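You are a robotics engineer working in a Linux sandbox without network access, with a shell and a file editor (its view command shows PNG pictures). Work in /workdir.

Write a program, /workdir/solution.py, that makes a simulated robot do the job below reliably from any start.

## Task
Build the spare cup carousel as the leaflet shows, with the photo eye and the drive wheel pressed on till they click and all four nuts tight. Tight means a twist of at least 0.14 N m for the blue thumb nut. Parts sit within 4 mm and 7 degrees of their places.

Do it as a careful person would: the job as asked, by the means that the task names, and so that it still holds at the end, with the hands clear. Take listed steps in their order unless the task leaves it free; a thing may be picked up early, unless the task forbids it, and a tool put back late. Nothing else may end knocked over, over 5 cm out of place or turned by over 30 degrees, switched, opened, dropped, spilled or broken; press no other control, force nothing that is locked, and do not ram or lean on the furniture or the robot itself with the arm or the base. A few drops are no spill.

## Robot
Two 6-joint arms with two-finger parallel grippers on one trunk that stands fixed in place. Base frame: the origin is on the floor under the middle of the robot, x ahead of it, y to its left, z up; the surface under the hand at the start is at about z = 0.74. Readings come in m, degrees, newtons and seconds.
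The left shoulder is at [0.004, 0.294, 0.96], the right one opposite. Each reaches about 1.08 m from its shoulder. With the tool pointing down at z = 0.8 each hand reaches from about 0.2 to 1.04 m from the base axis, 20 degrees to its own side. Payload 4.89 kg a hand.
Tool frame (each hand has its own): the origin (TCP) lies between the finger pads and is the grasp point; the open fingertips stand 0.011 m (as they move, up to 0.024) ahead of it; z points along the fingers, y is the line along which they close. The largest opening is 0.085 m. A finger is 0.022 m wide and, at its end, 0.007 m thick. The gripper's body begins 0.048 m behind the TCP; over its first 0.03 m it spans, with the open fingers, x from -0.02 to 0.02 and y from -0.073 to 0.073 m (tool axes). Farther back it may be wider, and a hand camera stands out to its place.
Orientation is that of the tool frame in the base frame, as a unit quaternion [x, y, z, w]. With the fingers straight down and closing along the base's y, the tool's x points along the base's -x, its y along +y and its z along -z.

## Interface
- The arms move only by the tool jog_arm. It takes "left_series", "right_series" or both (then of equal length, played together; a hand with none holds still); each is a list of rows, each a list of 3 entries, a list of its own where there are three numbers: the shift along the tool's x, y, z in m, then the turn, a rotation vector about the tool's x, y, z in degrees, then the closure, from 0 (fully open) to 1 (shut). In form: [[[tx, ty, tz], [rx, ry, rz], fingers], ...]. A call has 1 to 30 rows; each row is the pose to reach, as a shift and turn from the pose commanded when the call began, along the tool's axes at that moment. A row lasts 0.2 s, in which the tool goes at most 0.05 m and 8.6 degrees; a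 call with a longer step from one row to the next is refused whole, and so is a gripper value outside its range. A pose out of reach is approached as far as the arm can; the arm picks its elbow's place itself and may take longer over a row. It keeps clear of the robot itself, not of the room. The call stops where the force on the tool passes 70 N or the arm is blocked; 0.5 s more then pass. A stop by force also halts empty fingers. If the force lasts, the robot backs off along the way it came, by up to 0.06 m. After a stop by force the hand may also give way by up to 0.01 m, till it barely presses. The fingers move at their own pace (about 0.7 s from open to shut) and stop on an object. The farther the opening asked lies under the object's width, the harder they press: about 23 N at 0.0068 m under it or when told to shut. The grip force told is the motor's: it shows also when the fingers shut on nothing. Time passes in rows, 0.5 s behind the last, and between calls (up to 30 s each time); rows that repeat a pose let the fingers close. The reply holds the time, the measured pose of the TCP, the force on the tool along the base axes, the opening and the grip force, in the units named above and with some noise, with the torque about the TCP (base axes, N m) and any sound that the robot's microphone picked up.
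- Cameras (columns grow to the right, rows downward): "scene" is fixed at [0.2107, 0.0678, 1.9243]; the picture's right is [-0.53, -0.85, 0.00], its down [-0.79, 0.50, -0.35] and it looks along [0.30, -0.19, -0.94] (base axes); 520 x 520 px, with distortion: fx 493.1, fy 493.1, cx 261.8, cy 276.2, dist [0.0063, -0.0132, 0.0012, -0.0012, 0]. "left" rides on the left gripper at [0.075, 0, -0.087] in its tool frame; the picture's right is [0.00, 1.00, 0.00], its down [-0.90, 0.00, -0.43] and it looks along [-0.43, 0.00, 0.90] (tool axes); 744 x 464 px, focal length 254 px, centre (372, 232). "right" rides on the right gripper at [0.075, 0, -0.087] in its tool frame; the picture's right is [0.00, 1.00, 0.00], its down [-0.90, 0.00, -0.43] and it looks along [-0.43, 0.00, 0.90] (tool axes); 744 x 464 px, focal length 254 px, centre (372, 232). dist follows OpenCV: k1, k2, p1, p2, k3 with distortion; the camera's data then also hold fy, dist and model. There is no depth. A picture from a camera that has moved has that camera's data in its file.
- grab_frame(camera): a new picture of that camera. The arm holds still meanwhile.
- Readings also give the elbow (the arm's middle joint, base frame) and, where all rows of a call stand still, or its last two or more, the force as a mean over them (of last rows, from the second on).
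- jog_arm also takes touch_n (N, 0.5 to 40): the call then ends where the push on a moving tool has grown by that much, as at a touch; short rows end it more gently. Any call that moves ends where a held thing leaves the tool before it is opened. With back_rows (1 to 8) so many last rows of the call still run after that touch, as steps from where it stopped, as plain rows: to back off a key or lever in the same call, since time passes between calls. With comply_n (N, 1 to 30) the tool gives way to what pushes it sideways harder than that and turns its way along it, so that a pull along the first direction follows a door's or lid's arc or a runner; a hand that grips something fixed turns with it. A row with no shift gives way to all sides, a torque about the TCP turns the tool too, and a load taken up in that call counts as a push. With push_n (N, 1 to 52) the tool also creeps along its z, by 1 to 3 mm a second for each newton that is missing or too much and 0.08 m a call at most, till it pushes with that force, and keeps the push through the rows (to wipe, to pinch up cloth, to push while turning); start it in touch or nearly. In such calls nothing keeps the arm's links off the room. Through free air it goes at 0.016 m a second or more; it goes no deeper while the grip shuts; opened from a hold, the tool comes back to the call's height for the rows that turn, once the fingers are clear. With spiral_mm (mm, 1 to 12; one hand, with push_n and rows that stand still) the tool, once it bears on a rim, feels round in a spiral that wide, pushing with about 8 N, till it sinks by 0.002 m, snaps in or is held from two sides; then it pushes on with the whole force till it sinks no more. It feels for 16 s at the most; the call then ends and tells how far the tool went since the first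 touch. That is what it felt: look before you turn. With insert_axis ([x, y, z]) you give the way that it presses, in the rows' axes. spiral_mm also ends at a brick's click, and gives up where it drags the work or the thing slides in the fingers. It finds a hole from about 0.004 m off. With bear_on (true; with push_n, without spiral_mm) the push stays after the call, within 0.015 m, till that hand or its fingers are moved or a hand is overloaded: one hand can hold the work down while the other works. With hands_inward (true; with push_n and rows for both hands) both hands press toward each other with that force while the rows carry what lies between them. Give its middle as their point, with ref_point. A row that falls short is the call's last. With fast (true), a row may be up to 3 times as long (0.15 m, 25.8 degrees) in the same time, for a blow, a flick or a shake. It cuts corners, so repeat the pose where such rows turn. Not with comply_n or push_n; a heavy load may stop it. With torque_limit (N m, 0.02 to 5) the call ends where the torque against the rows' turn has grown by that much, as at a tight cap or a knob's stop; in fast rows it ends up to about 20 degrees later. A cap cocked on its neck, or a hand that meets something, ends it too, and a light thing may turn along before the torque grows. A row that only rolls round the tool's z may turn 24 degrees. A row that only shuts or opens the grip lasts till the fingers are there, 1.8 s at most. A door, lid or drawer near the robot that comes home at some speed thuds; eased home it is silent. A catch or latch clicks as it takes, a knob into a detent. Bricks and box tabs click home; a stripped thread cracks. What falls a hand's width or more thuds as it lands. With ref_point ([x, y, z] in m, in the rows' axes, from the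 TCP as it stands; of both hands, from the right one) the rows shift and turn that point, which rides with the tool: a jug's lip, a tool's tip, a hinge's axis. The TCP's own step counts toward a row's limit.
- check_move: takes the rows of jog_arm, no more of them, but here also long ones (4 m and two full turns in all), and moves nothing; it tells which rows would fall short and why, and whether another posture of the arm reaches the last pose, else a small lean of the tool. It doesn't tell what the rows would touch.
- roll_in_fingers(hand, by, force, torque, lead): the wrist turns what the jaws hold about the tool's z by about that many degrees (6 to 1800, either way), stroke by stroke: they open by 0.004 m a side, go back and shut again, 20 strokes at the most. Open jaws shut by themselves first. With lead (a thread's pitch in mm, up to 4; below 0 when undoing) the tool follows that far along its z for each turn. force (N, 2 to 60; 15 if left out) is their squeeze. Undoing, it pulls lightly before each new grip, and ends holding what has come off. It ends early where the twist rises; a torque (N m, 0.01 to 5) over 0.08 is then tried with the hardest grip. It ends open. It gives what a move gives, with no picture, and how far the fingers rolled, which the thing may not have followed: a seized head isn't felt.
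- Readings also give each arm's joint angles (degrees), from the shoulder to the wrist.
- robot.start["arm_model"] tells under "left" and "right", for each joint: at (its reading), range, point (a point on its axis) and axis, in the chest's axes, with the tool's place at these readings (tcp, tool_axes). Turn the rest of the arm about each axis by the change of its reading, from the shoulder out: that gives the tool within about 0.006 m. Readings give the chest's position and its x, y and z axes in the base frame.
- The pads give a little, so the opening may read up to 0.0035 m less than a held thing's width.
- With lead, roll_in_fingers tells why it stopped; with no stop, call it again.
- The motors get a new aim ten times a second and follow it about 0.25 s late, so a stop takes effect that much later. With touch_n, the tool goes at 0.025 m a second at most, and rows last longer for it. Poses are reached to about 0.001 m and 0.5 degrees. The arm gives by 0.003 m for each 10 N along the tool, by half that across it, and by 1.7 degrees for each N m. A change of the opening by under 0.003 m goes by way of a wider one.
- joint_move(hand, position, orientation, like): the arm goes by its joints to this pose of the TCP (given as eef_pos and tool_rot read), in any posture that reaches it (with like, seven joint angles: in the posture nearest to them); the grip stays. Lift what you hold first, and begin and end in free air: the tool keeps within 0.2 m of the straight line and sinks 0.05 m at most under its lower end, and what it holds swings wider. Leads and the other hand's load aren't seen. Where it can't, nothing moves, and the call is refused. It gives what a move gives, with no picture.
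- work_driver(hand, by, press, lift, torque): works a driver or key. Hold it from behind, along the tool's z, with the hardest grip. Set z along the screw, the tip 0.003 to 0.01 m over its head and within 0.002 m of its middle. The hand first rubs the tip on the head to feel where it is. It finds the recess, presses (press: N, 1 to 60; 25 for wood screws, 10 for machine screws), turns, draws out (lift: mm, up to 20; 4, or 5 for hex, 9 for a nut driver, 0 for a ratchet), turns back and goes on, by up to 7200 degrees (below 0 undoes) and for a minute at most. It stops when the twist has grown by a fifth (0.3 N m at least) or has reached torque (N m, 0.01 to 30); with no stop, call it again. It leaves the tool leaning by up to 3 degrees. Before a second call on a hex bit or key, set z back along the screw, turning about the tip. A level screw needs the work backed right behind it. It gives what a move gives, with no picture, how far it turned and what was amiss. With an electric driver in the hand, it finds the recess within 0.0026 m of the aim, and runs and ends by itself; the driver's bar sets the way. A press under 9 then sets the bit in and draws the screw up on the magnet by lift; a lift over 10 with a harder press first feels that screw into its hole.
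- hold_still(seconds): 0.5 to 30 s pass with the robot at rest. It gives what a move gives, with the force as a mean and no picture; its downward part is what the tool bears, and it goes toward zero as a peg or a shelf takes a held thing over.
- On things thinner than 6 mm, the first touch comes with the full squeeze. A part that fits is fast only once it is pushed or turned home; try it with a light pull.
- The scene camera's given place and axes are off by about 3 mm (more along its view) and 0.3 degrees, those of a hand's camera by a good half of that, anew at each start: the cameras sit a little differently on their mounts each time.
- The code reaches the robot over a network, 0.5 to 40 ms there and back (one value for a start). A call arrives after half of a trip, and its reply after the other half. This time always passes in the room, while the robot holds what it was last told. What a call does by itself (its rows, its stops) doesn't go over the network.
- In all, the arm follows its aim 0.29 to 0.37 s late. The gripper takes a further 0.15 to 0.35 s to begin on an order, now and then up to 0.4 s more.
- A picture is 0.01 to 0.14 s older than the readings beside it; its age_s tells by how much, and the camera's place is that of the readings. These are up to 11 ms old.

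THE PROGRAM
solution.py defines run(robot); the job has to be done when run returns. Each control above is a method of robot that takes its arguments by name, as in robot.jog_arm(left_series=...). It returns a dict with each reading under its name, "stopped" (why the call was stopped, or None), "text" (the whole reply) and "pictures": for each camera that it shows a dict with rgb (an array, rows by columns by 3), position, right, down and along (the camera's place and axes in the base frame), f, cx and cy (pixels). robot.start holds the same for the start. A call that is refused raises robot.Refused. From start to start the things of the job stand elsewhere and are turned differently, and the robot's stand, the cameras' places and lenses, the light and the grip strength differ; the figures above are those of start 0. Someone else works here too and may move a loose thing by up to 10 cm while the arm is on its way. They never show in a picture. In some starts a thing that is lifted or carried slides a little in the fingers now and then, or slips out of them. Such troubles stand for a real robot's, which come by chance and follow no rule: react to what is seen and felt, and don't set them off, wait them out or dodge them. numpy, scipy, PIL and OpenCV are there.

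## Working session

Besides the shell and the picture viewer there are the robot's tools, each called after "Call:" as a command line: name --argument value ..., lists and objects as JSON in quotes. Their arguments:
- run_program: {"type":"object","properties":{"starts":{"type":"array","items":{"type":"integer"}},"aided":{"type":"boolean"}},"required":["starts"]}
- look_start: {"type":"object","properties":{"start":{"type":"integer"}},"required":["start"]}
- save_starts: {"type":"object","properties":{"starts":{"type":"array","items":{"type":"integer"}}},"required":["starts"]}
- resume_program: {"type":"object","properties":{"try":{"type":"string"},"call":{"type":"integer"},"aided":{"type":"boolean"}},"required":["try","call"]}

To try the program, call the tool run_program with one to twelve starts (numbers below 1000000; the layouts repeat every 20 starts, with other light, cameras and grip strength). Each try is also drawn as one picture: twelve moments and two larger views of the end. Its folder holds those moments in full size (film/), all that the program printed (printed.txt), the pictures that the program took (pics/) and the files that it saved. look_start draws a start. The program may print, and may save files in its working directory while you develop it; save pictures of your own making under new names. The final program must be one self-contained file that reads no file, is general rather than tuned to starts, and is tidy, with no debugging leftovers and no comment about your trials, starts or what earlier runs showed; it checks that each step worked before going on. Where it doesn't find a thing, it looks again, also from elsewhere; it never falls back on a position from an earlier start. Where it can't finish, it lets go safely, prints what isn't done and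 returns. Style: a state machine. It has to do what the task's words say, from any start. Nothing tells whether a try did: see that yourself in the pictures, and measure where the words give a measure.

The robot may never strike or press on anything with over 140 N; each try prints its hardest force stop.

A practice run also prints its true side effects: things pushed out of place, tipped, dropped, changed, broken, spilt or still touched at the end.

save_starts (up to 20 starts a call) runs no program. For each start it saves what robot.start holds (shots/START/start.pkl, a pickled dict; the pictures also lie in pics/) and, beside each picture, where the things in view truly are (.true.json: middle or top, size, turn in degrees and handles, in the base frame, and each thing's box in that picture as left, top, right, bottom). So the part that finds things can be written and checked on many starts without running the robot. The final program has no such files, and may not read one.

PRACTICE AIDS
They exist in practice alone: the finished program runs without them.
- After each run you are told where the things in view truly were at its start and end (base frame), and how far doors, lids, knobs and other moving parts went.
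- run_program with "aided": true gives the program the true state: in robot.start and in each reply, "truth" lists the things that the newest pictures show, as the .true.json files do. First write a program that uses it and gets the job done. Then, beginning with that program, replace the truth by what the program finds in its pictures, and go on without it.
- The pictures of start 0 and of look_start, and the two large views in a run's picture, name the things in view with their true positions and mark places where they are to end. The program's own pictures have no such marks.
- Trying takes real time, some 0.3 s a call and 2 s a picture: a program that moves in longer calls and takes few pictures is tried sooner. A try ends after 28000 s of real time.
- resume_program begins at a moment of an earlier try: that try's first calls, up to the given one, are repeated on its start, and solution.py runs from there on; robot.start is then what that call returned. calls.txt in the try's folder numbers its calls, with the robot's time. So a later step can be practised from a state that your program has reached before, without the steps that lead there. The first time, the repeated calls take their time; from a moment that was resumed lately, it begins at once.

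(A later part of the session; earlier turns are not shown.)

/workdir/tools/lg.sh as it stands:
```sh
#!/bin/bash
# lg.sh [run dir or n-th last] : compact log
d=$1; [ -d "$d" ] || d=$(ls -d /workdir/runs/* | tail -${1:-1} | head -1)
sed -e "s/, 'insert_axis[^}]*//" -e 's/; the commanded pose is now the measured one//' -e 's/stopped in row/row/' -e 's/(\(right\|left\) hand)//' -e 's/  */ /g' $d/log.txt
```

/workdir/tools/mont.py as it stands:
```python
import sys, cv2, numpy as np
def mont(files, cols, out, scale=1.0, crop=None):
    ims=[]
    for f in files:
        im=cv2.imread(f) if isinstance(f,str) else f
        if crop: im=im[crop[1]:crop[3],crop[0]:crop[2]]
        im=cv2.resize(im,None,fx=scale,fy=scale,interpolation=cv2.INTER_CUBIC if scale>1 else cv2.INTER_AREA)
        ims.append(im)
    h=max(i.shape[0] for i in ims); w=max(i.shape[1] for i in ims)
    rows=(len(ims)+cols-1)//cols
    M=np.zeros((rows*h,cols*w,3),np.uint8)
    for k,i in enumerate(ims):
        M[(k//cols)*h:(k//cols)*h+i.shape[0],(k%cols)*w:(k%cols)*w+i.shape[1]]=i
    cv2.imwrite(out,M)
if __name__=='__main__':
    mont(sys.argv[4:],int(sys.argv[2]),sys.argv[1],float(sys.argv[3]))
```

```bash
cd /workdir && cat tools/dev.py tools/show.py; cat /tmp/t5.py; cat /tmp/m3.py; ls runs shots | head -80
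```

```text
import sys,glob,pickle,json,time,os
src=''.join(open(f).read() for f in sorted(glob.glob('/workdir/src/[a-y]_*.py')))
exec(compile(src,'lib','exec'))
sys.path.insert(0,'/workdir/tools')
from mont import mont
def start_views(s):
    d=pickle.load(open(f'/workdir/shots/{s}/start.pkl','rb'))
    return [View(d['pictures'][h],Pose(np.array(d[h+'_eef_pos']),Rotation.from_quat(d[h+'_tool_rot']).as_matrix()),d[h+'_grip_width'],np.zeros(7)) for h in HANDS]
def truth(s):
    T={}
    for c in ['scene','left','right']:
        for t in json.load(open(f'/workdir/shots/{s}/pics/000_{c}.true.json'))['things']: T[(t['name'],tuple(t['centre']))]=t
    return list(T.values())
def true_base(s):
    T=[t for t in truth(s) if 'pane' in t['name']]
    return np.array([T[0]['centre'][0]-0.1,max(t['centre'][1] for t in T)+0.356,0])
def load_view(path,mount=None):
    d=pickle.load(open(path if path.endswith('.pkl') else path+'.pkl','rb'))
    R=d['given'][1]
    pic=dict(rgb=cv2.imdecode(d['png'],1),position=d['given'][0],right=R[:,0],down=R[:,1],along=R[:,2],f=d['f'],cx=d['centre'][0]+.5,cy=d['centre'][1]+.5)
    v=View(pic,Pose(*d['tool']),d['opening'],d.get('mount',np.zeros(7)) if mount is None else mount)
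    if 'gains' in d: v.balance(d['gains'])
    v.extra=d
    return v
def last(n=1): return sorted(glob.glob('/workdir/runs/*'))[-n]
exec(open('/workdir/tools/dev.py').read())
def draw(v,items,centre=None,half=70,scale=5):
    """items: list of (outline,pose)"""
    c=v.project(centre if centre is not None else items[0][1].p) if (items or centre is not None) else np.array([372,232])
    x0,y0=int(c[0]-half),int(c[1]-half)
    M=np.array([[scale,0,-x0*scale+(scale-1)/2],[0,scale,-y0*scale+(scale-1)/2]],float)
    im=cv2.warpAffine(np.ascontiguousarray(v.raw[...,::-1]),M,(int(2*half*scale),int(2*half*scale)),flags=cv2.INTER_CUBIC)
    for k,(ol,pose) in enumerate(items):
        for e in ol(pose.inverse()@v.camera.p):
            if len(e.points)==0: continue
            P=pose@e.points; vis=v.lookup(v.free,P)[1]
            for p,ok in zip(v.project(P),vis):
                q=M@[p[0],p[1],1]; cv2.circle(im,(int(round(q[0])),int(round(q[1]))),1,[(255,0,255),(255,255,0),(0,255,0)][k%3] if ok else (90,90,90),-1)
    return im
KN={k.name:k for k in (ROLLER,BEARING,EYE,WHEEL,NUT,MOTOR,DECK,RING,PANE)}
def held_of(v):
    n,p,R=v.extra['held']; return Thing(KN[n],v.tool@Pose(p,R))
def base_of(v): return Pose(*v.extra['base'])
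def mm(x): return np.round(np.asarray(x,float)*1000,1)
exec(open('/workdir/tools/dev.py').read())
class L: pass
K={'roller':ROLLER,'bearing':BEARING,'eye':EYE,'wheel':WHEEL,'nut':NUT,'motor':MOTOR,'deck':DECK,'ring':RING,'pane':PANE}
for s in range(20):
    d=pickle.load(open(f'/workdir/shots/{s}/start.pkl','rb')); l=L(); l.reply=d
    arms=[Arm(l,h) for h in HANDS]
    V=start_views(s); base=Pose.flat(true_base(s)); B=Bench(base)
    for v in V: v.balance(bench_gains(v,base,None))
    B.leaflet=spot_leaflet(V,base)[0]
    for t in truth(s):
        k=K[t['name'].split()[-1]]; c=np.array(t['centre'])
        if k is PANE: B.loose.append(Thing(k,Pose.flat([c[0],c[1]-0.008,RACK_Z],-90)))
        else: B.loose.append(Thing(k,Pose.flat(at_height(c,BENCH_Z),(t['yaw']+90*(k is DECK))*(k.period>0))))
    P=[(ROLLER,Pose.flat(p+UP*PLATE_Z)) for p in SOCKETS]+[(BEARING,Pose.flat(UP*SHOULDER_Z)),(EYE,Pose.flat(UP*SPINDLE_Z)),(MOTOR,Pose.flat([*FRAME_AT,PLATE_Z],-90)),
      (WHEEL,Pose.flat([0,-0.0528,0.772])),(DECK,Pose.flat(UP*DECK_FOOT_Z)),(RING,Pose.flat(UP*(DECK_FOOT_Z+DECK_H))),(NUT,Pose.flat(STUDS[0]+UP*(DECK_FOOT_Z+BOSS_H)))]
    P+=[(PANE,Pose.flat(PANE_R*heading(a)+UP*(DECK_FOOT_Z+DECK_H),a)) for a in (60.,0.,-60.)]
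    out=[]; t0=time.time()
    for k,p in P:
        tg=base@p
        M=[(plan_move(B,arms,t,tg,(0.,) if k is NUT else TILTS),t) for t in B.all_of(k)]
        ok=[m for m in M if m[0]]
        if ok:
            m,t=min(ok,key=lambda m:m[0].cost); out.append(f'{k.name.split()[-1][:2]}:{m.arm.name[0]}{tool_tilt(m.grip):.0f}/{m.cost:.1f}')
        elif M: t=M[0][1]; out.append(f'{k.name.split()[-1][:2]}:NONE')
        else: continue
        B.loose.remove(t); B.fitted.append(Thing(k,tg))
    print(s,' '.join(out),f'{time.time()-t0:.0f}s')
def screw(self):
    arm=self.arm; k=len(PLACES)-len(self.todo)-12; seat=self.target()
    def h():
        v=arm.take_picture(); v.balance(arm.gains)
        f=fit_outline([v],nut_outline,lambda x:Pose.flat(seat.p+[x[0],x[1],x[2]]),[0,0,0.004],[0.0002,0.0002,0.01],reaches=(6,3,1.5),least=5)
        log('nut height',mm(f.values),f.share)
    h()
    arm.push_down(8,3); log('pushed', mm(arm.held.pose.p - seat.p)); h()
    for i in range(8):
        r=self.link.call('roll_in_fingers',hand=arm.name,by=[360,720,1800,1800][k],force=15,torque=[0.2,0.2,0.2,0.25][k],lead=[1.0,1.0,1.25,1.5][k])
        if i==0 and k==0: log(r['text'], list(r))
        log('tool', mm(arm.held.pose.p - seat.p)); arm.closure=1-arm.opening/FULL_OPENING; h()
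        if r['stopped'] or 'twist' in r['text']: break
    return self.release
Job.screw=screw
def run(robot):
    job,state=begin(robot); drive(job,state)
runs:
002_start0
003_start0
004_start0
005_start0
006_start17
006_start19
006_start5
006_start9
007_start19
008_start7
009_start7
010_start7
011_start8
012_start0
012_start1

shots:
0
1
10
11
12
13
14
15
16
17
18
19
2
3
4
5
6
7
8
9
```

```bash
cd /workdir && tools/lg.sh runs/012_start1 | cut -c1-260 | sed -n '1,75p'; ls runs/012_start1 | head -20; ls runs/012_start1/film
```

```text
-- locate ball roller 0 wall 68170
-- survey ball roller 0
 #1 4s jog_ r n14 p[ 400.8 -520.2 1051.1] F[-0.8 0.1 -0.6] T[-0.02 0. 0.01] w84.9 g0 
 #2 9s jog_ l n20 p[ 593.9 402.8 1000.6] F[ 0.1 -0.3 -0.4] T[-0.02 -0.02 0.02] w85.1 g0 
 #3 PIC left
 #4 16s jog_ l n28 p[590.7 125. 899.1] F[-0.1 -0.4 0. ] T[-0.02 -0.04 0. ] w85.1 g0 
 #5 PIC left
 #6 21s jog_ l n21 p[608.5 60.9 949.7] F[0.5 0.5 0. ] T[-0.01 0.01 -0.01] w85.1 g0 
 #7 PIC left
 #8 26s jog_ l n21 p[542.4 50.4 900.6] F[ 0. -0.1 -0.2] T[0.02 0.01 0.02] w85.1 g0 
 #9 PIC left
cal left 0.9986 [ 0.3 1.8 0.5 -2.3 3.9 3.1 1. ] [594.7 74.2 0. ] -0.297
 #10 33s jog_ l n28 p[ 400.9 521. 1048.1] F[-0.7 0.3 -0.1] T[ 0.02 0.04 -0.05] w85.1 g0 
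 #11 37s jog_ r n15 p[ 589.2 -327.6 998.1] F[-0.9 0.1 -0.5] T[ 0. -0.04 -0.01] w84.9 g0 
 #12 PIC right
 #13 41s jog_ r n10 p[ 760.2 -348.8 1001.1] F[-0.4 0.5 -0.7] T[ 0.01 -0.01 0. ] w84.9 g0 
 #14 PIC right
 #15 49s jog_ r n26 p[540.7 84.8 899.8] F[ 0.5 -0.6 -1.7] T[-0.01 -0.02 0.04] w84.9 g0 
 #16 PIC right
 #17 54s jog_ r n21 p[606.8 84.6 950.9] F[ 0.1 1.2 -0.5] T[-0.03 -0.03 0.02] w84.9 g0 
 #18 PIC right
 #19 59s jog_ r n21 p[600.9 19.2 900.8] F[0. 0. 0.3] T[ 0. 0. -0.01] w84.9 g0 
 #20 PIC right
cal right 0.9986 [ 0.9 -0.1 -1.1 -4. 0.2 1.2 0.5] [ 5.958e+02 7.330e+01 -1.000e-01] -0.1759
 ball roller [ 692.8 -478.8 740. ] 0 1.3
 ball roller [ 497.3 -447.4 740. ] 0 1.3
 ball roller [ 435.3 -175.5 740. ] 0 1.0
 ball roller [ 428.3 -487.8 740. ] 0 1.2
 photo eye [770.6 17.7 740. ] 0 0.8
 drive wheel [432.9 -32.7 740. ] 0 0.8
 thumb nut [777. 164.3 740. ] 0 0.9
 thumb nut [ 553.9 -187.1 740. ] 0 0.9
 bearing [ 530.1 -124.8 740. ] 0 1.0
 thumb nut [444.5 168. 740. ] 0 0.8
 gear motor [ 475.2 -381.1 740. ] -75 1.3
 ball roller [ 875. -365.6 740. ] 0 1.5
 ball roller [ 578.2 -263.2 740. ] 0 1.2
 deck [641.3 472.3 740. ] 162 1.5
 drum pane [ 689.5 -363.4 745. ] -92 0.9
 drum pane [ 676.2 -292.8 745. ] -98 0.9
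 drum pane [ 694.5 -327.5 745. ] -90 0.7
 hub ring [ 679.5 -164.1 740. ] 10 1.4
 thumb nut [ 506.9 -226.2 740. ] 0 0.9
-- choose ball roller 0 wall 68241
plan right tilt 0 cost 0.53 from [ 435.3 -175.5 740. ] lean 0 FINAL
-- approach ball roller 0
 #21 61s jog_ r n2 p[600.9 19.2 900.9] F[ 0.2 -0.6 -0.3] T[-0.02 0.01 -0.01] w42.0 g0 
 #22 67s jog_ r n26 p[ 435.4 -176.2 823.4] F[0. 1.4 0. ] T[-0.03 -0.02 -0.01] w42.0 g0 
 #23 PIC right
-- grasp ball roller 0
 #24 68s jog_ r n2 p[ 438.3 -174.7 809. ] F[ 0.5 0.4 -0.4] T[ 0. -0.01 0.02] w42.0 g0 
 #25 70s jog_ r n6 {'touch_n': 5} p[ 437.7 -175.1 782.4] F[ 0.7 0.7 -0.6] T[-0.01 -0.01 0.02] w42.0 g0 
 #26 71s jog_ r n2 p[ 437.6 -175.1 781.4] F[-0.1 0.2 0. ] T[-0.03 0. 0. ] w42.0 g0 
 #27 72s jog_ r n2 p[ 438.6 -174.6 782.4] F[-0.6 0.4 -0.1] T[0. 0.01 0. ] w42.0 g0 
 #28 74s jog_ r n2 p[ 438.6 -174.6 782.5] F[ 0.1 0.3 -0.2] T[-0.02 0. 0. ] w23.5 g40 
-- carry ball roller 0
 #29 79s jog_ r n21 p[711.3 73.8 814.5] F[-0.2 0.3 0.1] T[ 0. -0.01 0.01] w23.5 g40 
-- aim ball roller 0
 #30 PIC right
held [ 0.1 -0.8 0. ] 1.0 free [-1.1 -0.8 2.8] [ 0.3 1.1 -0. ] 0.9778
base [-0.2 0.7 0. ] -0.0058 0.9469
-- insert ball roller 0
 #31 80s jog_ r n2 p[711.4 73.7 811.2] F[ 0.7 0.6 -0.1] T[ 0. 0. -0.04] w23.5 g40 
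 #32 82s jog_ r n7 {'touch_n': 4} p[711.2 74.3 794.5] F[-0.2 -0.1 -0.3] T[ 0. 0. -0.02] w23.5 g40 row 7 : TOUCH
touch [0. 0.4 0.2]
-- release ball roller 0
 #33 84s jog_ r n2 p[711.2 74.3 794.5] F[0.1 0.1 0.3] T[ 0.01 0.04 -0.02] w42.6 g0 
 #34 85s jog_ r n5 p[710.9 74.1 835.9] F[-0.1 -0.4 -0.2] T[ 0.04 -0.01 0. ] w42.6 g0 
-- check ball roller 0
 #35 PIC right
check [0.5 0.4 0. ] 0.0 0.5469
-- choose ball roller 1 wall 68275
plan right tilt 0 cost 0.53 from [ 428.3 -487.8 740. ] lean 0 FINAL
-- approach ball roller 1
 #36 87s jog_ r n2 p[710.8 74.1 835.6] F[-0.1 0.2 -0.5] T[0.01 0. 0. ] w42.6 g0 
calls.txt
film
film.png
log.txt
pics
printed.txt
solution.py
state_020_choose.bin
state_035_choose.bin
state_050_choose.bin
state_067_choose.bin
state_081_choose.bin
state_095_choose.bin
state_112_choose.bin
state_126_choose.bin
state_141_choose.bin
state_160_choose.bin
state_175_choose.bin
state_194_choose.bin
state_208_choose.bin
00_0s.png
01_49s.png
02_79s.png
03_129s.png
04_165s.png
05_232s.png
06_298s.png
07_416s.png
08_529s.png
09_763s.png
10_977s.png
11_1104s.png
```

View /workdir/start0/pics/000_scene.png

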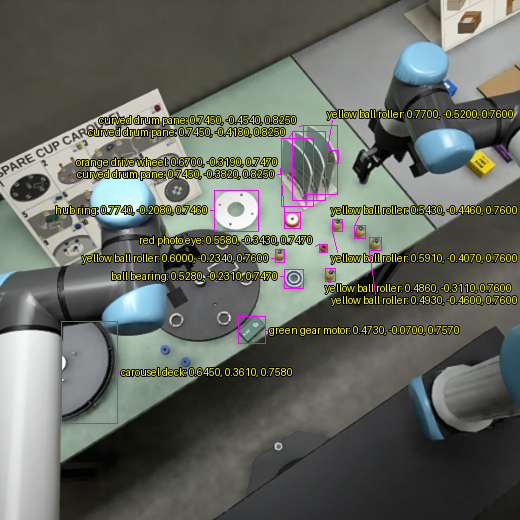

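```bash
cd /workdir && tools/lg.sh runs/012_start1 | cut -c1-230 | awk '/-- choose bearing/,/-- choose thumb nut 14/' | grep -v "^-- \(grasp\|carry\|approach\|aim\|release\|check\)" | head -150
```

```text
-- choose bearing 6 wall 68469
plan right tilt 0 cost 0.7 from [ 531.9 -124.1 740. ] lean 0 FINAL
 #113 237s jog_ r n2 p[650.1 -27.3 838.5] F[0.3 0. 0.1] T[ 0.02 -0.02 0. ] w65.6 g0 
 #114 240s jog_ r n14 p[ 531.6 -123.8 795.3] F[-0.7 0.2 0. ] T[-0.03 0.02 0.01] w65.4 g0 
 #115 PIC right
 #116 242s jog_ r n2 p[ 531.5 -123.5 781. ] F[ 0.2 0.5 -0.1] T[ 0.02 -0.03 0.01] w65.6 g0 
 #117 243s jog_ r n4 {'touch_n': 5} p[ 532.2 -124.6 763.3] F[-0.2 0.3 -0.5] T[ 0.01 -0.01 0. ] w65.6 g0 
 #118 244s jog_ r n2 p[ 531.8 -124.3 764.4] F[-0.1 0.5 -0.6] T[-0.01 -0.02 0.01] w65.5 g0 
 #119 246s jog_ r n2 p[ 531.8 -124.3 764.4] F[ 0.6 -0.3 1.1] T[ 0. -0.03 0. ] w46.7 g39 
 #120 250s jog_ r n15 p[596.5 73.9 835. ] F[-0.3 0.3 -0.4] T[0.03 0. 0.01] w46.7 g39 
 #121 PIC right
held [ 0.2 -1.2 0. ] 0.7125 free [-0.1 -1.2 0.4] [ 0. -0.1 0. ] 0.7
base [-0. -0.1 0. ] -0.0085 0.8111
-- insert bearing 6
 #122 252s jog_ r n3 p[594.8 74.1 829.8] F[ 0.9 0.3 -1.6] T[-0.02 -0.03 -0.03] w46.7 g39 
 #123 254s jog_ r n11 {'touch_n': 4} p[595.2 74.2 802.5] F[ 0. -0.1 0.9] T[ 0.02 -0.01 0.02] w46.7 g40 row 11 : TOUCH
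touch [ 0.1 -0.1 0.7]
 #124 256s jog_ r n2 p[595.2 74.2 802.5] F[0.5 0.4 0.9] T[-0.01 -0.03 0.01] w64.9 g0 
 #125 257s jog_ r n4 p[594.6 74. 833.3] F[ 0.3 -0.5 1. ] T[-0.03 0.05 0.02] w64.9 g0 
 #126 PIC right
check [0.4 0.1 0. ] 0.0 0.7619
-- choose photo eye 7 wall 68504
plan right tilt 0 cost 1.0 from [770. 18.5 740. ] lean 0 FINAL
 #127 259s jog_ r n2 p[594.6 74. 833.3] F[0.4 0.7 0.7] T[-0.03 0.02 0. ] w36.8 g0 
 #128 262s jog_ r n13 p[770.9 18.3 798.2] F[-0.8 -0.2 0. ] T[-0.02 0.01 -0.01] w36.8 g0 
 #129 PIC right
 #130 263s jog_ r n2 p[770.4 19. 782.1] F[ 0.5 -0.6 -0.5] T[ 0.01 -0.01 0. ] w36.8 g0 
 #131 265s jog_ r n4 {'touch_n': 5} p[769.3 18.5 767.2] F[ 0.7 -0.3 0.1] T[ 0.02 -0.01 -0.02] w36.8 g0 
 #132 266s jog_ r n2 p[771. 18.3 766.8] F[ 0.5 0.7 -0.4] T[-0.01 -0.04 0.01] w36.8 g0 
 #133 268s jog_ r n2 p[772. 19.1 766.6] F[ 0. -0.4 0.3] T[-0.01 0.02 -0.02] w18.7 g39 
 #134 271s jog_ r n15 p[595.8 74. 837.8] F[-0.2 0.2 0.3] T[ 0.01 0.02 -0.02] w18.7 g40 
 #135 PIC right
held [ 0.9 -0.7 -0. ] 0.7347 free [ 2.1 -0.8 -1.3] [ 0.1 3. -0. ] 0.8333
base [-0.1 0.3 0. ] 0.0062 0.8182
-- insert photo eye 7
 #136 273s jog_ r n3 p[596.7 74.4 832.1] F[ 0. -0.4 -0.9] T[-0.01 0. -0.01] w18.7 g40 
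 #137 274s jog_ r n5 {'touch_n': 4} p[596.6 74.7 821. ] F[-0.3 4.2 -0.7] T[ 0.05 -0.02 -0.03] w18.7 g40 heard: snap | row 5 : TOUCH
touch [-0.1 0.3 0.3]
-- press photo eye 7
 #138 277s jog_ r n10 {'push_n': 20} p[596.6 74.7 820.9] F[-6. -1.1 22.3] T[-0.04 0.09 0.01] w18.7 g40 
clicked True 0.2
 #139 279s jog_ r n2 p[596.6 74.7 820.9] F[ 0.3 -0.3 0.3] T[ 0.01 -0.02 0.02] w36.5 g0 
 #140 280s jog_ r n4 p[596.5 75.1 842.1] F[-0.8 0. -0.5] T[ 0. 0.01 -0.03] w36.5 g0 
 #141 PIC right
check [-0.2 0.2 0. ] 0.0 1.0
-- choose gear motor 8 wall 68534
plan right tilt -24 cost 6.89 from [ 571. -354.7 740. ] lean 0 FINAL
 #142 282s jog_ r n2 p[596.5 75.1 842. ] F[ 0.3 -0.3 -0.9] T[ 0. -0.02 0.01] w54.4 g0 
 #143 289s jog_ r n30 p[ 570.6 -362.1 839.4] F[-0.5 0.4 -0.6] T[ 0.04 -0.03 -0.02] w54.4 g0 
 #144 290s jog_ r n1 p[ 572.2 -362.5 819.2] F[-0.5 -0.1 -0.5] T[ 0.02 0.02 -0.02] w54.4 g0 
 #145 PIC right
 #146 291s jog_ r n2 p[ 572. -362.5 818.5] F[-0.7 -0.4 -0.1] T[ 0.02 -0.01 -0.01] w54.4 g0 
 #147 298s jog_ r n30 p[ 570. -348.3 924.5] F[-0.3 -0.4 0.1] T[ 0.02 -0.03 0. ] w54.4 g0 
 #148 300s jog_ r n10 p[ 569.6 -346.7 819.9] F[-0.4 -0.5 -0.2] T[-0.03 0.01 -0.03] w54.4 g0 
 #149 PIC right
 #150 301s jog_ r n2 p[ 568.7 -347.2 804.3] F[ 0.3 -1.4 -0.2] T[ 0.01 -0.02 0.01] w54.4 g0 
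 #151 303s jog_ r n6 {'touch_n': 5} p[ 568.9 -345.9 776.9] F[-0.8 0.9 0.2] T[-0.02 0. 0.01] w54.4 g0 
 #152 306s jog_ r n2 p[ 568.9 -345.9 777. ] F[ 0.1 -0.3 0.8] T[0.01 0. 0.05] w35.7 g39 
 #153 312s jog_ r n30 p[595.4 15. 841.3] F[-1.4 -0.5 -0.6] T[ 0. 0.02 -0.01] w35.7 g39 
 #154 313s jog_ r n2 p[595.1 15.6 804.6] F[-0.1 -0.3 -1.2] T[ 0.04 -0.02 -0.05] w35.7 g39 
 #155 PIC right
held [ 0.2 -0.7 0. ] 0.4412 free [ 0.7 -0.6 0.2] [ 0. -1.4 0.1] 0.3939
base [0. 0.3 0. ] 0.0393 0.8586
-- insert gear motor 8
 #156 314s jog_ r n2 p[595.2 15.6 800.1] F[-0.3 -0.8 -1.9] T[0.01 0.01 0. ] w35.7 g40 
 #157 316s jog_ r n5 {'touch_n': 4} p[595.4 15.5 789.1] F[-0.6 -1.2 0.5] T[-0.03 -0.02 0.06] w35.7 g39 row 5 : TOUCH
touch [-0.4 0.3 0.2]
 #158 318s jog_ r n2 p[596.1 16. 789.4] F[-0.8 0.2 -0.5] T[ 0.01 -0.03 0.01] w54.1 g0 
 #159 319s jog_ r n5 p[596. 15.2 831.6] F[-0.4 -0.4 -0.3] T[ 0. 0. -0.01] w54.1 g0 
 #160 PIC right
check [0.1 0.4 0. ] -0.656 0.7692
-- choose drive wheel 9 wall 68584
plan right tilt 0 cost 0.67 from [434.2 -33.5 740. ] lean 0 FINAL
 #161 321s jog_ r n2 p[596. 15.3 831.6] F[-0.1 0.2 0.3] T[-0.01 -0.04 0.01] w58.0 g0 
 #162 325s jog_ r n15 p[434.5 -33.4 795.9] F[-0.8 0.7 0.6] T[-0.01 -0.02 -0.01] w58.0 g0 
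 #163 PIC right
 #164 326s jog_ r n2 p[434.9 -34.2 781.6] F[0.4 0.4 1.3] T[-0.03 0. -0.06] w58.0 g0 
 #165 327s jog_ r n4 {'touch_n': 5} p[435.1 -35. 765.9] F[ 0. 0. -0.3] T[ 0.06 0.01 -0.01] w58.0 g0 
 #166 330s jog_ r n2 p[435. -34.9 766.2] F[0.5 0.6 2. ] T[0.05 0.05 0.01] w39.7 g40 
 #167 334s jog_ r n18 p[595.3 20.7 818.5] F[ 0.4 0.1 -0.5] T[ 0. 0.01 -0.01] w39.7 g40 
 #168 PIC right
held [ 0.7 -0.4 -0. ] 0.961 free [ 1.4 -0.4 -0.7] [ 0.1 0.7 -0. ] 0.9605
base [-0. 0.3 0. ] -0.0615 0.7838
-- insert drive wheel 9
 #169 335s jog_ r n2 p[595.1 20.5 815.6] F[-0.5 -0.2 -0.8] T[-0.02 0.01 -0.02] w39.7 g40 
 #170 336s jog_ r n2 p[595.9 21.1 814.7] F[-0.8 0. -0.3] T[ 0. -0.04 0. ] w39.7 g39 
 #171 338s jog_ r n6 {'touch_n': 4} p[595.5 21.6 802.5] F[ 0.5 0.1 -0.1] T[ 0.03 -0.03 -0.04] w39.7 g39 heard: snap | row 6 : TOUCH
touch [0.1 0.6 0.7]
-- press drive wheel 9
 #172 341s jog_ r n10 {'push_n': 20} p[595.7 21.8 802.3] F[-4.4 -2.6 19.8] T[-0.05 0.11 0.03] w39.7 g39 
clicked True 0.5
 #173 343s jog_ r n2 p[595.6 21.7 802.4] F[0.4 0.4 0.2] T[ 0. -0.02 -0.02] w58.4 g0 
 #174 344s jog_ r n4 p[595.6 21.7 824.5] F[ 0. -1.3 0.5] T[ 0.01 -0.03 -0.02] w58.4 g0 
 #175 PIC right
check [0.3 0.3 0. ] 0.0 0.96
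-- choose deck 10 wall 68617
plan left tilt 0 cost 1.53 from [641.3 472.3 740. ] lean 0 FINAL
 #176 351s jog_ r n30 p[ 428.2 -439.4 1049.1] F[ 0.8 0.1 -0.3] T[-0.02 -0.03 -0.05] w58.4 g0 
 #177 353s jog_ r n5 p[ 399.7 -520.2 1050.1] F[0. 0. 0.5] T[ 0.03 -0.02 0.04] w58.4 g0 
 #178 354s jog_ l n2 p[ 401. 520.7 1048.1] F[ 0.1 -0.3 -0.5] T[0.01 0.03 0.03] w62.1 g0 
 #179 360s jog_ l n25 p[641.9 471.7 845. ] F[ 0.1 -0.1 0.7] T[-0.01 0. 0.01] w62.1 g0 
 #180 PIC left
 #181 362s jog_ l n5 p[643.2 474.7 803.9] F[0.4 0.2 0. ] T[0.03 0.01 0. ] w62.1 g0 
 #182 363s jog_ l n2 p[644.7 474.2 803.7] F[ 0.2 -0.4 0. ] T[-0.05 0.03 -0.03] w62.1 g0 
 #183 364s jog_ l n5 {'touch_n': 5} p[644.4 474. 780.9] F[-0.3 -0.7 -0.4] T[-0.02 -0.01 -0.01] w62.1 g0 
 #184 365s jog_ l n2 p[644.6 474. 781. ] F[ 1.2 -0.1 0.1] T[-0.02 0. 0. ] w62.1 g0 
 #185 368s jog_ l n2 p[644.6 474. 781. ] F[1.2 0.1 0.9] T[0.07 0.02 0.03] w44.2 g39 
 #186 374s jog_ l n29 p[596. 92.1 871.7] F[-0.8 0.1 -6.4] T[-0.01 0.08 0. ] w44.2 g39 
 #187 376s jog_ l n3 p[594.1 73. 856.6] F[ 0.1 0.9 -5.6] T[0.05 0.05 0.01] w44.2 g39 
 #188 PIC left
held [ 1.3 -0.7 -0.1] 0.4167 free [ 0.9 -0.6 -0.8] [-0. -0.1 0. ] 0.7778
-- insert deck 10
 #189 377s jog_ l n3 p[595.1 75.2 851.4] F[ 0.5 -0.3 -5.3] T[ 0. 0.03 -0.01] w44.2 g40 
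 #190 378s jog_ l n2 p[594.8 73.8 851.4] F[ 0.6 -0.5 -6.2] T[ 0.02 0.1 -0.03] w44.2 g40 
 #191 381s jog_ l n12 {'touch_n': 4} p[594.5 74.3 818.7] F[-0.2 0. -6.2] T[ 0.01 0.01 -0.03] w44.2 g40 row 12 : TOUCH
touch [ 0. 0.2 -0.3]
 #192 383s jog_ l n2 p[593.4 74.5 819. ] F[-1. 0.3 0. ] T[-0.01 -0.02 -0.01] w62.1 g0 
 #193 385s jog_ l n7 p[593.9 73.9 881.7] F[ 0.7 0.3 -0.1] T[ 0.03 0.02 -0.02] w62.6 g0 
 #194 PIC left
check [-0.2 0.9 0. ] 0.1809 0.9403
-- choose hub ring 11 wall 68670
plan left tilt 0 cost 0.61 from [ 679.5 -164.1 740. ] lean 0 FINAL
 #195 386s jog_ l n2 p[593.2 74.6 881.2] F[0.3 0.5 0.1] T[-0.01 0.01 -0.02] w57.6 g0 
 #196 390s jog_ l n16 p[ 640.9 -172.2 819.1] F[0.4 0.2 0.9] T[ 0.02 -0.02 -0.03] w57.6 g0 
 #197 PIC left
 #198 392s jog_ l n4 p[ 641.4 -168.4 780.1] F[-0.4 -0.3 -0.1] T[ 0.02 0.01 -0.02] w57.6 g0 
 #199 393s jog_ l n3 {'touch_n': 5} p[ 640.2 -169. 766.1] F[-0.5 -0.2 -0.4] T[ 0. -0.01 0.02] w57.6 g0 
 #200 395s jog_ l n2 p[ 639.8 -170. 766.4] F[ 0.4 -0.9 1.3] T[0.09 0.12 0.02] w39.5 g39 
 #201 399s jog_ l n20 p[594.4 35.9 849.1] F[-0.4 0. -3.1] T[-0.12 0. -0.02] w38.9 g40 
 #202 PIC left
held [0.4 0.4 0.1] 0.9452 free [0.2 0.6 0.4] [ 0.3 -0. 0.3] 0.9865
deck [-0.1 -0.1 0. ] -0.2057 0.6667
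-- insert hub ring 11
 #203 401s jog_ l n3 p[594.5 36.1 844.2] F[ 0.5 0.5 -2.6] T[-0.1 -0.03 0.02] w38.9 g39 
 #204 402s jog_ l n2 p[595.2 35.4 843. ] F[ 0.5 0.7 -2.8] T[-0.1 0.01 -0.01] w38.9 g39 
 #205 404s jog_ l n6 {'touch_n': 4} p[593.7 35.4 829.6] F[ 1.1 0.2 -3.1] T[-0.12 -0.01 0.02] w38.9 g39 row 6 : TOUCH
touch [-0.6 0. 8.6]
 #206 405s jog_ l n2 p[593.7 35.4 829.6] F[ 0.3 -0.6 0.3] T[ 0.01 0.02 -0.01] w57.6 g0 
 #207 407s jog_ l n6 p[593.6 35.4 883. ] F[ 0.6 0. -0.6] T[-0.02 -0.02 -0.01] w57.6 g0 
 #208 PIC left
check [ 0.1 -0.1 0. ] -0.2053 0.8763
-- choose thumb nut 12 wall 68704
plan left tilt 0 cost 0.78 from [777.1 165.1 740. ] lean 0 FINAL
 #209 409s jog_ l n2 p[593.6 35.4 882.9] F[ 0.3 -0.2 0.3] T[ 0.02 0. -0.03] w39.7 g0 
 #210 413s jog_ l n16 p[776.6 166.2 799.3] F[-0.1 -0.9 -0.5] T[ 0.02 -0.04 -0.03] w39.7 g0 
 #211 PIC left
 #212 414s jog_ l n2 p[775.9 165.9 782.9] F[-0.1 0.8 0.7] T[ 0.02 -0.03 0.01] w39.7 g0 
 #213 416s jog_ l n4 {'touch_n': 5} p[776.2 165.1 767.5] F[ 0.1 -0.9 0. ] T[ 0.01 -0.02 -0.01] w39.7 g0 
 #214 417s jog_ l n2 p[776.2 165. 767.4] F[-0.8 0. 0.3] T[ 0. 0.03 -0.01] w20.6 g40 
 #215 420s jog_ l n14 p[627.4 107.1 850.9] F[0.9 0.4 0. ] T[-0.04 0.02 0. ] w20.6 g40 
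```

```bash
cd /workdir && tools/lg.sh runs/012_start1 | cut -c1-250 | awk '/#215 /,/#300 /' | grep -v "^-- \(grasp\|carry\|approach\|aim\|release\|check\)" | grep -v "jog_ . n2 p\|PIC" | head -100; echo ======; tools/lg.sh runs/012_start0 | cut -c1-250 | awk '/-- choose thumb nut 12/,/-- choose drum/' | grep "roll\|touch \|pushed\|nut height\|tool \|held\|deck\|--" | grep -v "^-- \(grasp\|carry\|approach\|aim\|release\|check\)"| head -80
```

```text
 #215 420s jog_ l n14 p[627.4 107.1 850.9] F[0.9 0.4 0. ] T[-0.04 0.02 0. ] w20.6 g40 
held [-1.6 0.4 -0. ] 0.1702 free [-2.1 0.4 0.6] [-0. -1.1 0. ] 0.1633
deck [ 0.3 -0.7 0. ] -0.1933 0.6239
-- insert thumb nut 12
 #217 422s jog_ l n3 p[627.7 107.3 844.8] F[-0.4 0. 0.9] T[ 0.01 -0.03 0.01] w20.6 g39 
 #218 423s jog_ l n5 {'touch_n': 4} p[628.2 106.5 840.6] F[ 0.1 0.3 -0.1] T[ 0. -0.03 0.01] w20.6 g40 row 4 : TOUCH
touch [ 0.5 -0.2 6.1]
-- screw thumb nut 12
nut height [0. 0.1 9.2] 0.1556
 #220 440s jog_ l n3 {'push_n': 8, 'spiral_mm': 3} p[630.2 103.7 840.2] F[-1.7 2.4 9.5] T[-0.09 -0.03 -0.01] w20.6 g40 the left tool went since the first touch: [0.0016, -0.0029, -0.0003]
pushed [ 2.5 -3.1 5.7]
nut height [0. 0. 4.] 0.0
 #222 470s roll l n0 {'by': 360, 'force': 15, 'torque': 0.2, 'lead': 1.0} p[629.4 103.6 839. ] F[0.5 0.6 0.2] T[ 0.01 -0.03 0.03] w32.1 g0 fingers rolled: 360.0 | strokes: 4
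time_s: 469.6
left_eef_pos: [0.6294, 0.1036, 0.839]
left_tool_rot: [0.155, 0.988, -0.005, -0.005]
left_ft_force: [0.5, 0.6, 0.2]
left_mean force: [-0.05, -0.03, -0.12]
left_ft_torque: [0.01, -0.03, 0.03]
left_grip_width: 0.0321
left_gripper_force: 0.1
left_joint angles: [16.9, 32.3, 0.0, 95.0, 126.8, 89.4, -0.9]
left_elbow: [0.276, 0.3446, 1.319]
right_eef_pos: [0.3998, -0.5201, 1.0501]
right_tool_rot: [-0.002, 1.0, -0.001, -0.001]
right_ft_force: [-0.7, -0.4, 0.1]
right_mean force: [-0.01, -0.05, 0.06]
right_ft_torque: [-0.02, 0.01, 0.01]
right_grip_width: 0.0584
right_gripper_force: 0.1
right_joint angles: [-38.6, -22.0, 0.0, 121.1, 99.1, 90.1, -38.8]
right_elbow: [-0.0582, -0.3161, 1.3534]
chest position: [-0.0, -0.0, 0.9599]
chest axes: [[1.0, 0.0, 0.0], [0.0, 1.0, 0.0], [0.0, 0.0, 1.0]]
fingers rolled: 360.0
strokes: 4 ['stopped', 'text', 'time_s', 'left_eef_pos', 'left_tool_rot', 'left_ft_force', 'left_mean force', 'left_ft_torque', 'left_grip_width', 'left_gripper_force', 'left_joint angles', 'left_elbow', 'right_eef_pos', 'right_tool_rot', 'right_ft_f
tool [ 1.5 -3.3 4.5]
nut height [0. 0. 4.] 0.0
 #224 499s roll l n0 {'by': 360, 'force': 15, 'torque': 0.2, 'lead': 1.0} p[629.5 103.5 838.3] F[-0.5 0.4 -0.1] T[-0.02 -0.01 -0.04] w32.1 g0 fingers rolled: 360.0 | strokes: 4
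tool [ 1.5 -3.8 3.8]
nut height [0. 0. 4.] 0.0
 #226 529s roll l n0 {'by': 360, 'force': 15, 'torque': 0.2, 'lead': 1.0} p[629.8 103.5 837. ] F[ 0.1 -0.1 -0.2] T[-0.01 -0.01 -0.03] w32.1 g0 fingers rolled: 360.0 | strokes: 4
tool [ 1.7 -4. 2.5]
nut height [0. 0. 4.] 0.0
 #228 558s roll l n0 {'by': 360, 'force': 15, 'torque': 0.2, 'lead': 1.0} p[629.9 103.7 836.3] F[ 1. 0.7 -0.1] T[ 0.04 -0.02 0. ] w32.1 g0 fingers rolled: 360.0 | strokes: 4
tool [ 1.8 -4. 1.8]
nut height [0. 0. 4.] 0.0
 #230 589s roll l n0 {'by': 360, 'force': 15, 'torque': 0.2, 'lead': 1.0} p[629.9 103.6 835.3] F[-0.9 0.3 0.4] T[-0.01 -0.05 0. ] w32.1 g0 fingers rolled: 360.0 | strokes: 4
tool [ 1.8 -4.1 0.8]
nut height [0. 0. 4.] 0.0
 #232 618s roll l n0 {'by': 360, 'force': 15, 'torque': 0.2, 'lead': 1.0} p[629.2 103.9 834.1] F[-0.2 0. -0.1] T[0.03 0.01 0. ] w32.1 g0 fingers rolled: 360.0 | strokes: 4
tool [ 1. -4.1 -0.4]
nut height [0. 0. 4.] 0.0
 #234 632s roll l n0 {'by': 360, 'force': 15, 'torque': 0.2, 'lead': 1.0} p[630.5 103.3 834.1] F[-0.2 0.2 0.3] T[0.02 0. 0.02] w32.1 g0 fingers rolled: 9.0 | strokes: 2 | stopped: the twist at the wrist rose to the torque asked for
tool [ 2.7 -4.4 -0.4]
nut height [-0.3 -0.4 6. ] 0.1974
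 #237 636s jog_ l n4 p[630.7 103.4 865.8] F[-0.4 0.3 0.1] T[-0.03 0.05 -0.02] w39.1 g0 
check [-1.2 0.1 0. ] 0.0 0.0658
-- choose thumb nut 13 wall 69217
plan left tilt 0 cost 0.83 from [ 554.5 -186.9 740. ] lean 0 FINAL
 #240 641s jog_ l n18 p[ 554.8 -186.4 797.7] F[0.5 0. 0. ] T[-0.01 -0.01 0.01] w39.1 g0 
 #243 644s jog_ l n4 {'touch_n': 5} p[ 553.1 -185.2 766.6] F[-0.5 0.4 -0.6] T[-0.02 0.02 -0.02] w39.1 g0 
 #246 651s jog_ l n18 p[561.7 107.8 850.6] F[ 0. -0.8 0.2] T[ 0.02 0. -0.03] w20.8 g40 
held [-2.3 -0. -0. ] 0.25 free [-3.9 -0. 2.6] [ 0. -1.5 0. ] 0.2692
deck [-0.6 -1.2 0. ] 0.2794 0.5833
-- insert thumb nut 13
 #248 652s jog_ l n3 p[562.4 105.3 843.8] F[-0.8 0.3 0.3] T[-0.01 0.03 -0.01] w20.8 g40 
 #249 653s jog_ l n5 {'touch_n': 4} p[562.1 105.2 841.3] F[-0.7 -0.3 1. ] T[0.04 0.03 0.02] w20.8 g40 row 3 : TOUCH
touch [ 0.4 -0.3 7.4]
-- screw thumb nut 13
nut height [0. 0. 4.] 0.0
 #251 670s jog_ l n3 {'push_n': 8, 'spiral_mm': 3} p[562.7 102.6 841.1] F[2.3 0. 8. ] T[ 0.04 -0.11 0. ] w20.8 g40 the left tool went since the first touch: [0.0006, -0.0028, -0.0001]
pushed [ 1.2 -2.7 7.2]
nut height [0.1 0. 7.9] 0.1071
 #253 702s roll l n0 {'by': 720, 'force': 15, 'torque': 0.2, 'lead': 1.0} p[563.3 111.7 842.5] F[-0.5 -0.2 1.2] T[-0.03 -0.01 0. ] w15.3 g40 fingers rolled: 340.0 | strokes: 3 | stopped: the grip shut on nothing
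tool [1.3 6.3 8.6]
nut height [-0. 0.1 -2.6] 0.0
 #256 705s jog_ l n4 p[563. 111.8 873.3] F[-0.4 -0.6 -0.4] T[ 0. 0.05 -0.01] w38.7 g0 
check [0.5 0.7 0. ] 0.0 0.0
-- choose thumb nut 14 wall 69387
plan left tilt 0 cost 0.76 from [ 506.9 -224.8 740. ] lean 0 FINAL
 #259 711s jog_ l n19 p[ 506.8 -224.8 798.6] F[ 0.5 -0.3 0. ] T[-0.02 0.01 -0.01] w38.7 g0 
 #262 714s jog_ l n4 {'touch_n': 5} p[ 507.7 -224.4 766.7] F[-0.2 -0.1 -0.3] T[-0.01 -0.01 0.03] w38.7 g0 
 #266 722s jog_ l n18 p[562.6 39.6 849.6] F[ 0.7 -0.1 -0.6] T[ 0. -0.02 0. ] w21.1 g40 
held [-2.3 0.5 -0. ] 0.2292 free [-7.7 0.1 9.4] [ 0. -1.7 -0. ] 0.4035
deck [ 0.7 -0.2 0. ] 0.2896 0.6327
-- insert thumb nut 14
 #269 724s jog_ l n5 {'touch_n': 4} p[562.2 40.5 842.5] F[0. 0. 0.5] T[-0.01 0. 0.01] w21.1 g40 row 4 : TOUCH
touch [-0. 0.3 7.3]
-- screw thumb nut 14
nut height [0. 0.1 6.4] 0.2553
 #271 742s jog_ l n3 {'push_n': 8, 'spiral_mm': 3} p[563. 37.6 841.9] F[2.4 2.4 8.4] T[ 0.11 -0.04 -0.03] w21.1 g40 the left tool went since the first touch: [0.0006, -0.0029, -0.0004]
pushed [ 0.6 -2.6 6.7]
nut height [ 0. -0. 9.] 0.1053
 #273 762s roll l n0 {'by': 1800, 'force': 15, 'torque': 0.2, 'lead': 1.25} p[558.8 40.7 838.6] F[ 0.1 -0.2 0.8] T[0.01 0.01 0.02] w0.3 g32 fingers rolled: 150.0 | strokes: 2 | stopped: the grip shut on nothing
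tool [-3.5 0.6 3.4]
nut height [0. 0. 4.] 0.0
 #276 766s jog_ l n4 p[558.4 40.6 869.8] F[-0.2 0. 0.5] T[ 0. 0. -0.01] w38.7 g0 
check [0. 0. 0.] 0.0 0.0
-- choose thumb nut 15 wall 69510
======
-- choose thumb nut 12 wall 68757
held [-0.7 0.8 0. ] 0.549 free [-7. 0.5 7. ] [ 0.1 -3.2 0. ] 0.7966
deck [3.1 0.9 0. ] 0.5047 0.7288
-- insert thumb nut 12
touch [ 0.5 -0.4 6. ]
-- screw thumb nut 12
nut height [ 0.3 -0.3 5.7] 0.5
 #221 462s jog_ r n3 {'push_n': 8, 'spiral_mm': 3} p[675.5 8.1 839. ] F[1.4 0. 1. ] T[-0.05 0.01 -0.04] w21.1 g22 the right tool went since the first touch: [-0.0026, 0.0006, -0.0014] | row 3 : it sank and bears again, or is held from two sides
pushed [-2.3 0.3 4.4]
nut height [-0.5 1.1 5.1] 0.6
 #223 491s roll r n0 {'by': 360, 'force': 15, 'torque': 0.2, 'lead': 1.0} p[675.5 7.9 838.1] F[-0.4 0.3 1. ] T[ 0.03 -0.01 0. ] w32.5 g0 fingers rolled: 360.0 | strokes: 4
fingers rolled: 360.0
tool [-2.2 -0.1 3.5]
nut height [-0.6 0.8 2.9] 0.6974
 #225 521s roll r n0 {'by': 360, 'force': 15, 'torque': 0.2, 'lead': 1.0} p[675.9 7.5 838. ] F[-0.5 -0.6 -0.4] T[0.01 0.02 0.01] w32.5 g0 fingers rolled: 360.0 | strokes: 4
tool [-1.8 -0.7 3.4]
nut height [-0.2 0.3 0.9] 0.7105
 #227 550s roll r n0 {'by': 360, 'force': 15, 'torque': 0.2, 'lead': 1.0} p[676.5 7. 837.4] F[-0.1 -0.6 -0.7] T[-0.02 -0.01 0. ] w32.5 g0 fingers rolled: 360.0 | strokes: 4
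tool [-1. -1.4 2.8]
nut height [-0. -0.3 0.2] 0.6711
 #229 580s roll r n0 {'by': 360, 'force': 15, 'torque': 0.2, 'lead': 1.0} p[676.2 7.3 836.4] F[-1. -0.7 0.3] T[ 0.02 -0.03 0.02] w32.5 g0 fingers rolled: 360.0 | strokes: 4
tool [-1. -1.3 1.8]
nut height [ 0.1 -0.2 -1.2] 0.6184
 #231 610s roll r n0 {'by': 360, 'force': 15, 'torque': 0.2, 'lead': 1.0} p[676.1 7. 836. ] F[-0.4 0.2 -0.8] T[-0.02 0.01 0.01] w32.5 g0 fingers rolled: 360.0 | strokes: 4
tool [-1. -1.8 1.4]
nut height [ 0.3 -0.6 -2.5] 0.6316
 #233 639s roll r n0 {'by': 360, 'force': 15, 'torque': 0.2, 'lead': 1.0} p[677.3 7.7 835.6] F[ 0.6 0.7 -0.9] T[-0.01 0.02 -0.01] w32.5 g0 fingers rolled: 360.0 | strokes: 4
tool [ 0.3 -1.3 1. ]
nut height [ 0.3 -0.7 -2.1] 0.6316
 #235 652s roll r n0 {'by': 360, 'force': 15, 'torque': 0.2, 'lead': 1.0} p[677.6 6.6 836.1] F[-0.2 0.2 -0.2] T[-0.01 0.01 0.02] w32.5 g0 fingers rolled: 0.0 | strokes: 2 | stopped: the twist at the wrist rose to the torque asked for
tool [ 0.9 -2.2 1.5]
nut height [ 0.4 -1.3 2.4] 0.2237
-- choose thumb nut 13 wall 69217
held [-0.1 0.4 0. ] 0.4583 free [-6.6 0.7 7.2] [-0.4 -2.8 -0. ] 0.8214
deck [-2.6 -0.5 0. ] 1.1219 0.6633
-- insert thumb nut 13
touch [-0.4 0.2 7.5]
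-- screw thumb nut 13
nut height [-0.1 0.5 7.3] 0.5102
 #252 685s jog_ r n3 {'push_n': 8, 'spiral_mm': 3} p[613.5 5.3 838.7] F[-1.2 1.6 0.9] T[0.08 0.04 0.02] w21.1 g22 the right tool went since the first touch: [0.0041, -0.0017, -0.0026] | row 3 : it sank and bears again, or is held from two sides
pushed [ 3.7 -1.8 4.9]
nut height [-0. 0.1 9. ] 0.1091
 #254 737s roll r n0 {'by': 720, 'force': 15, 'torque': 0.2, 'lead': 1.0} p[613.5 6. 836.7] F[0.6 0.4 0.3] T[0.03 0. 0.02] w32.2 g0 fingers rolled: 720.0 | strokes: 6
tool [ 3.7 -1.2 2.9]
nut height [ 0.9 -1.3 6.9] 0.4079
 #256 789s roll r n0 {'by': 720, 'force': 15, 'torque': 0.2, 'lead': 1.0} p[614.4 6.8 835.8] F[-0.4 -0.6 0.5] T[-0.03 0.03 0. ] w32.2 g0 fingers rolled: 720.0 | strokes: 6
tool [ 4.5 -0.7 2. ]
nut height [ 0.8 -1.2 6.4] 0.3816
 #258 841s roll r n0 {'by': 720, 'force': 15, 'torque': 0.2, 'lead': 1.0} p[615.5 6.9 834.3] F[-0.4 -0.6 -0.4] T[0.01 0.01 0.01] w32.2 g0 fingers rolled: 720.0 | strokes: 6
tool [ 5.7 -0.9 0.5]
nut height [ 0.7 -1.2 4.6] 0.3947
 #260 854s roll r n0 {'by': 720, 'force': 15, 'torque': 0.2, 'lead': 1.0} p[615.2 8.5 834.8] F[ 0.3 -0.4 -0.3] T[ 0. -0.01 0.03] w32.2 g0 fingers rolled: 8.0 | strokes: 2 | stopped: the twist at the wrist rose to the torque asked for
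tool [5.5 0.9 1. ]
nut height [0.1 0. 6.3] 0.3158
-- choose thumb nut 14 wall 69632
held [-0.5 0.4 0. ] 0.3673 free [-4.4 0.6 6.7] [ 0.2 -3.6 0. ] 0.7193
deck [ 0.7 -2.2 0. ] 0.1547 0.5647
-- insert thumb nut 14
touch [ 0.3 -0.7 7.4]
-- screw thumb nut 14
nut height [0.1 0.3 5.4] 0.4259
 #276 890s jog_ r n3 {'push_n': 8, 'spiral_mm': 3} p[614.2 -61. 840.3] F[-0.9 3.1 7.8] T[0.1 0.05 0. ] w21.0 g23 the right tool went since the first touch: [0.0028, -0.0007, -0.0013]
pushed [ 3.4 -1.3 6. ]
nut height [ 0.1 -0. 9.6] 0.2885
 #278 911s roll r n0 {'by': 1800, 'force': 15, 'torque': 0.2, 'lead': 1.25} p[610.4 -60. 838.5] F[-0.4 -0.3 0.4] T[-0.02 0. 0.02] w0.1 g18 fingers rolled: 150.0 | strokes: 2 | stopped: the grip shut on nothing
tool [-0.5 -0.1 4.2]
nut height [0. 0. 4.] 0.0
-- choose thumb nut 15 wall 69761
held [-0.4 0.6 0. ] 0.4468 free [-6. 0.2 10.1] [-0.1 0.4 -0. ] 0.5273
deck [2.1 1.3 0. ] -0.7728 0.5862
-- insert thumb nut 15
touch [ 0.1 -0.7 0.2]
-- screw thumb nut 15
nut height [ 0. 0.2 -0.1] 0.3265
 #295 937s jog_ r n3 {'push_n': 8, 'spiral_mm': 3} p[675.2 -57.4 833.8] F[ 1.4 -1.4 1. ] T[-0.06 0.01 0. ] w20.8 g22 the right tool went since the first touch: [-0.0029, 0.0021, -0.0003] | row 3 : it sank and bears again, or is held from two sides
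pushed [-2.6 1.1 -0.3]
nut height [-0. -0.1 2.3] 0.0
 #297 1002s roll r n0 {'by': 1800, 'force': 15, 'torque': 0.25, 'lead': 1.5} p[675.9 -57.6 833.3] F[ 0.1 -0.2 -0.6] T[-0.01 -0.06 0.02] w32.6 g0 fingers rolled: 1050.0 | strokes: 7
tool [-2.2 0.9 -0.8]
nut height [ 0. -0. 5.] 0.0658
```

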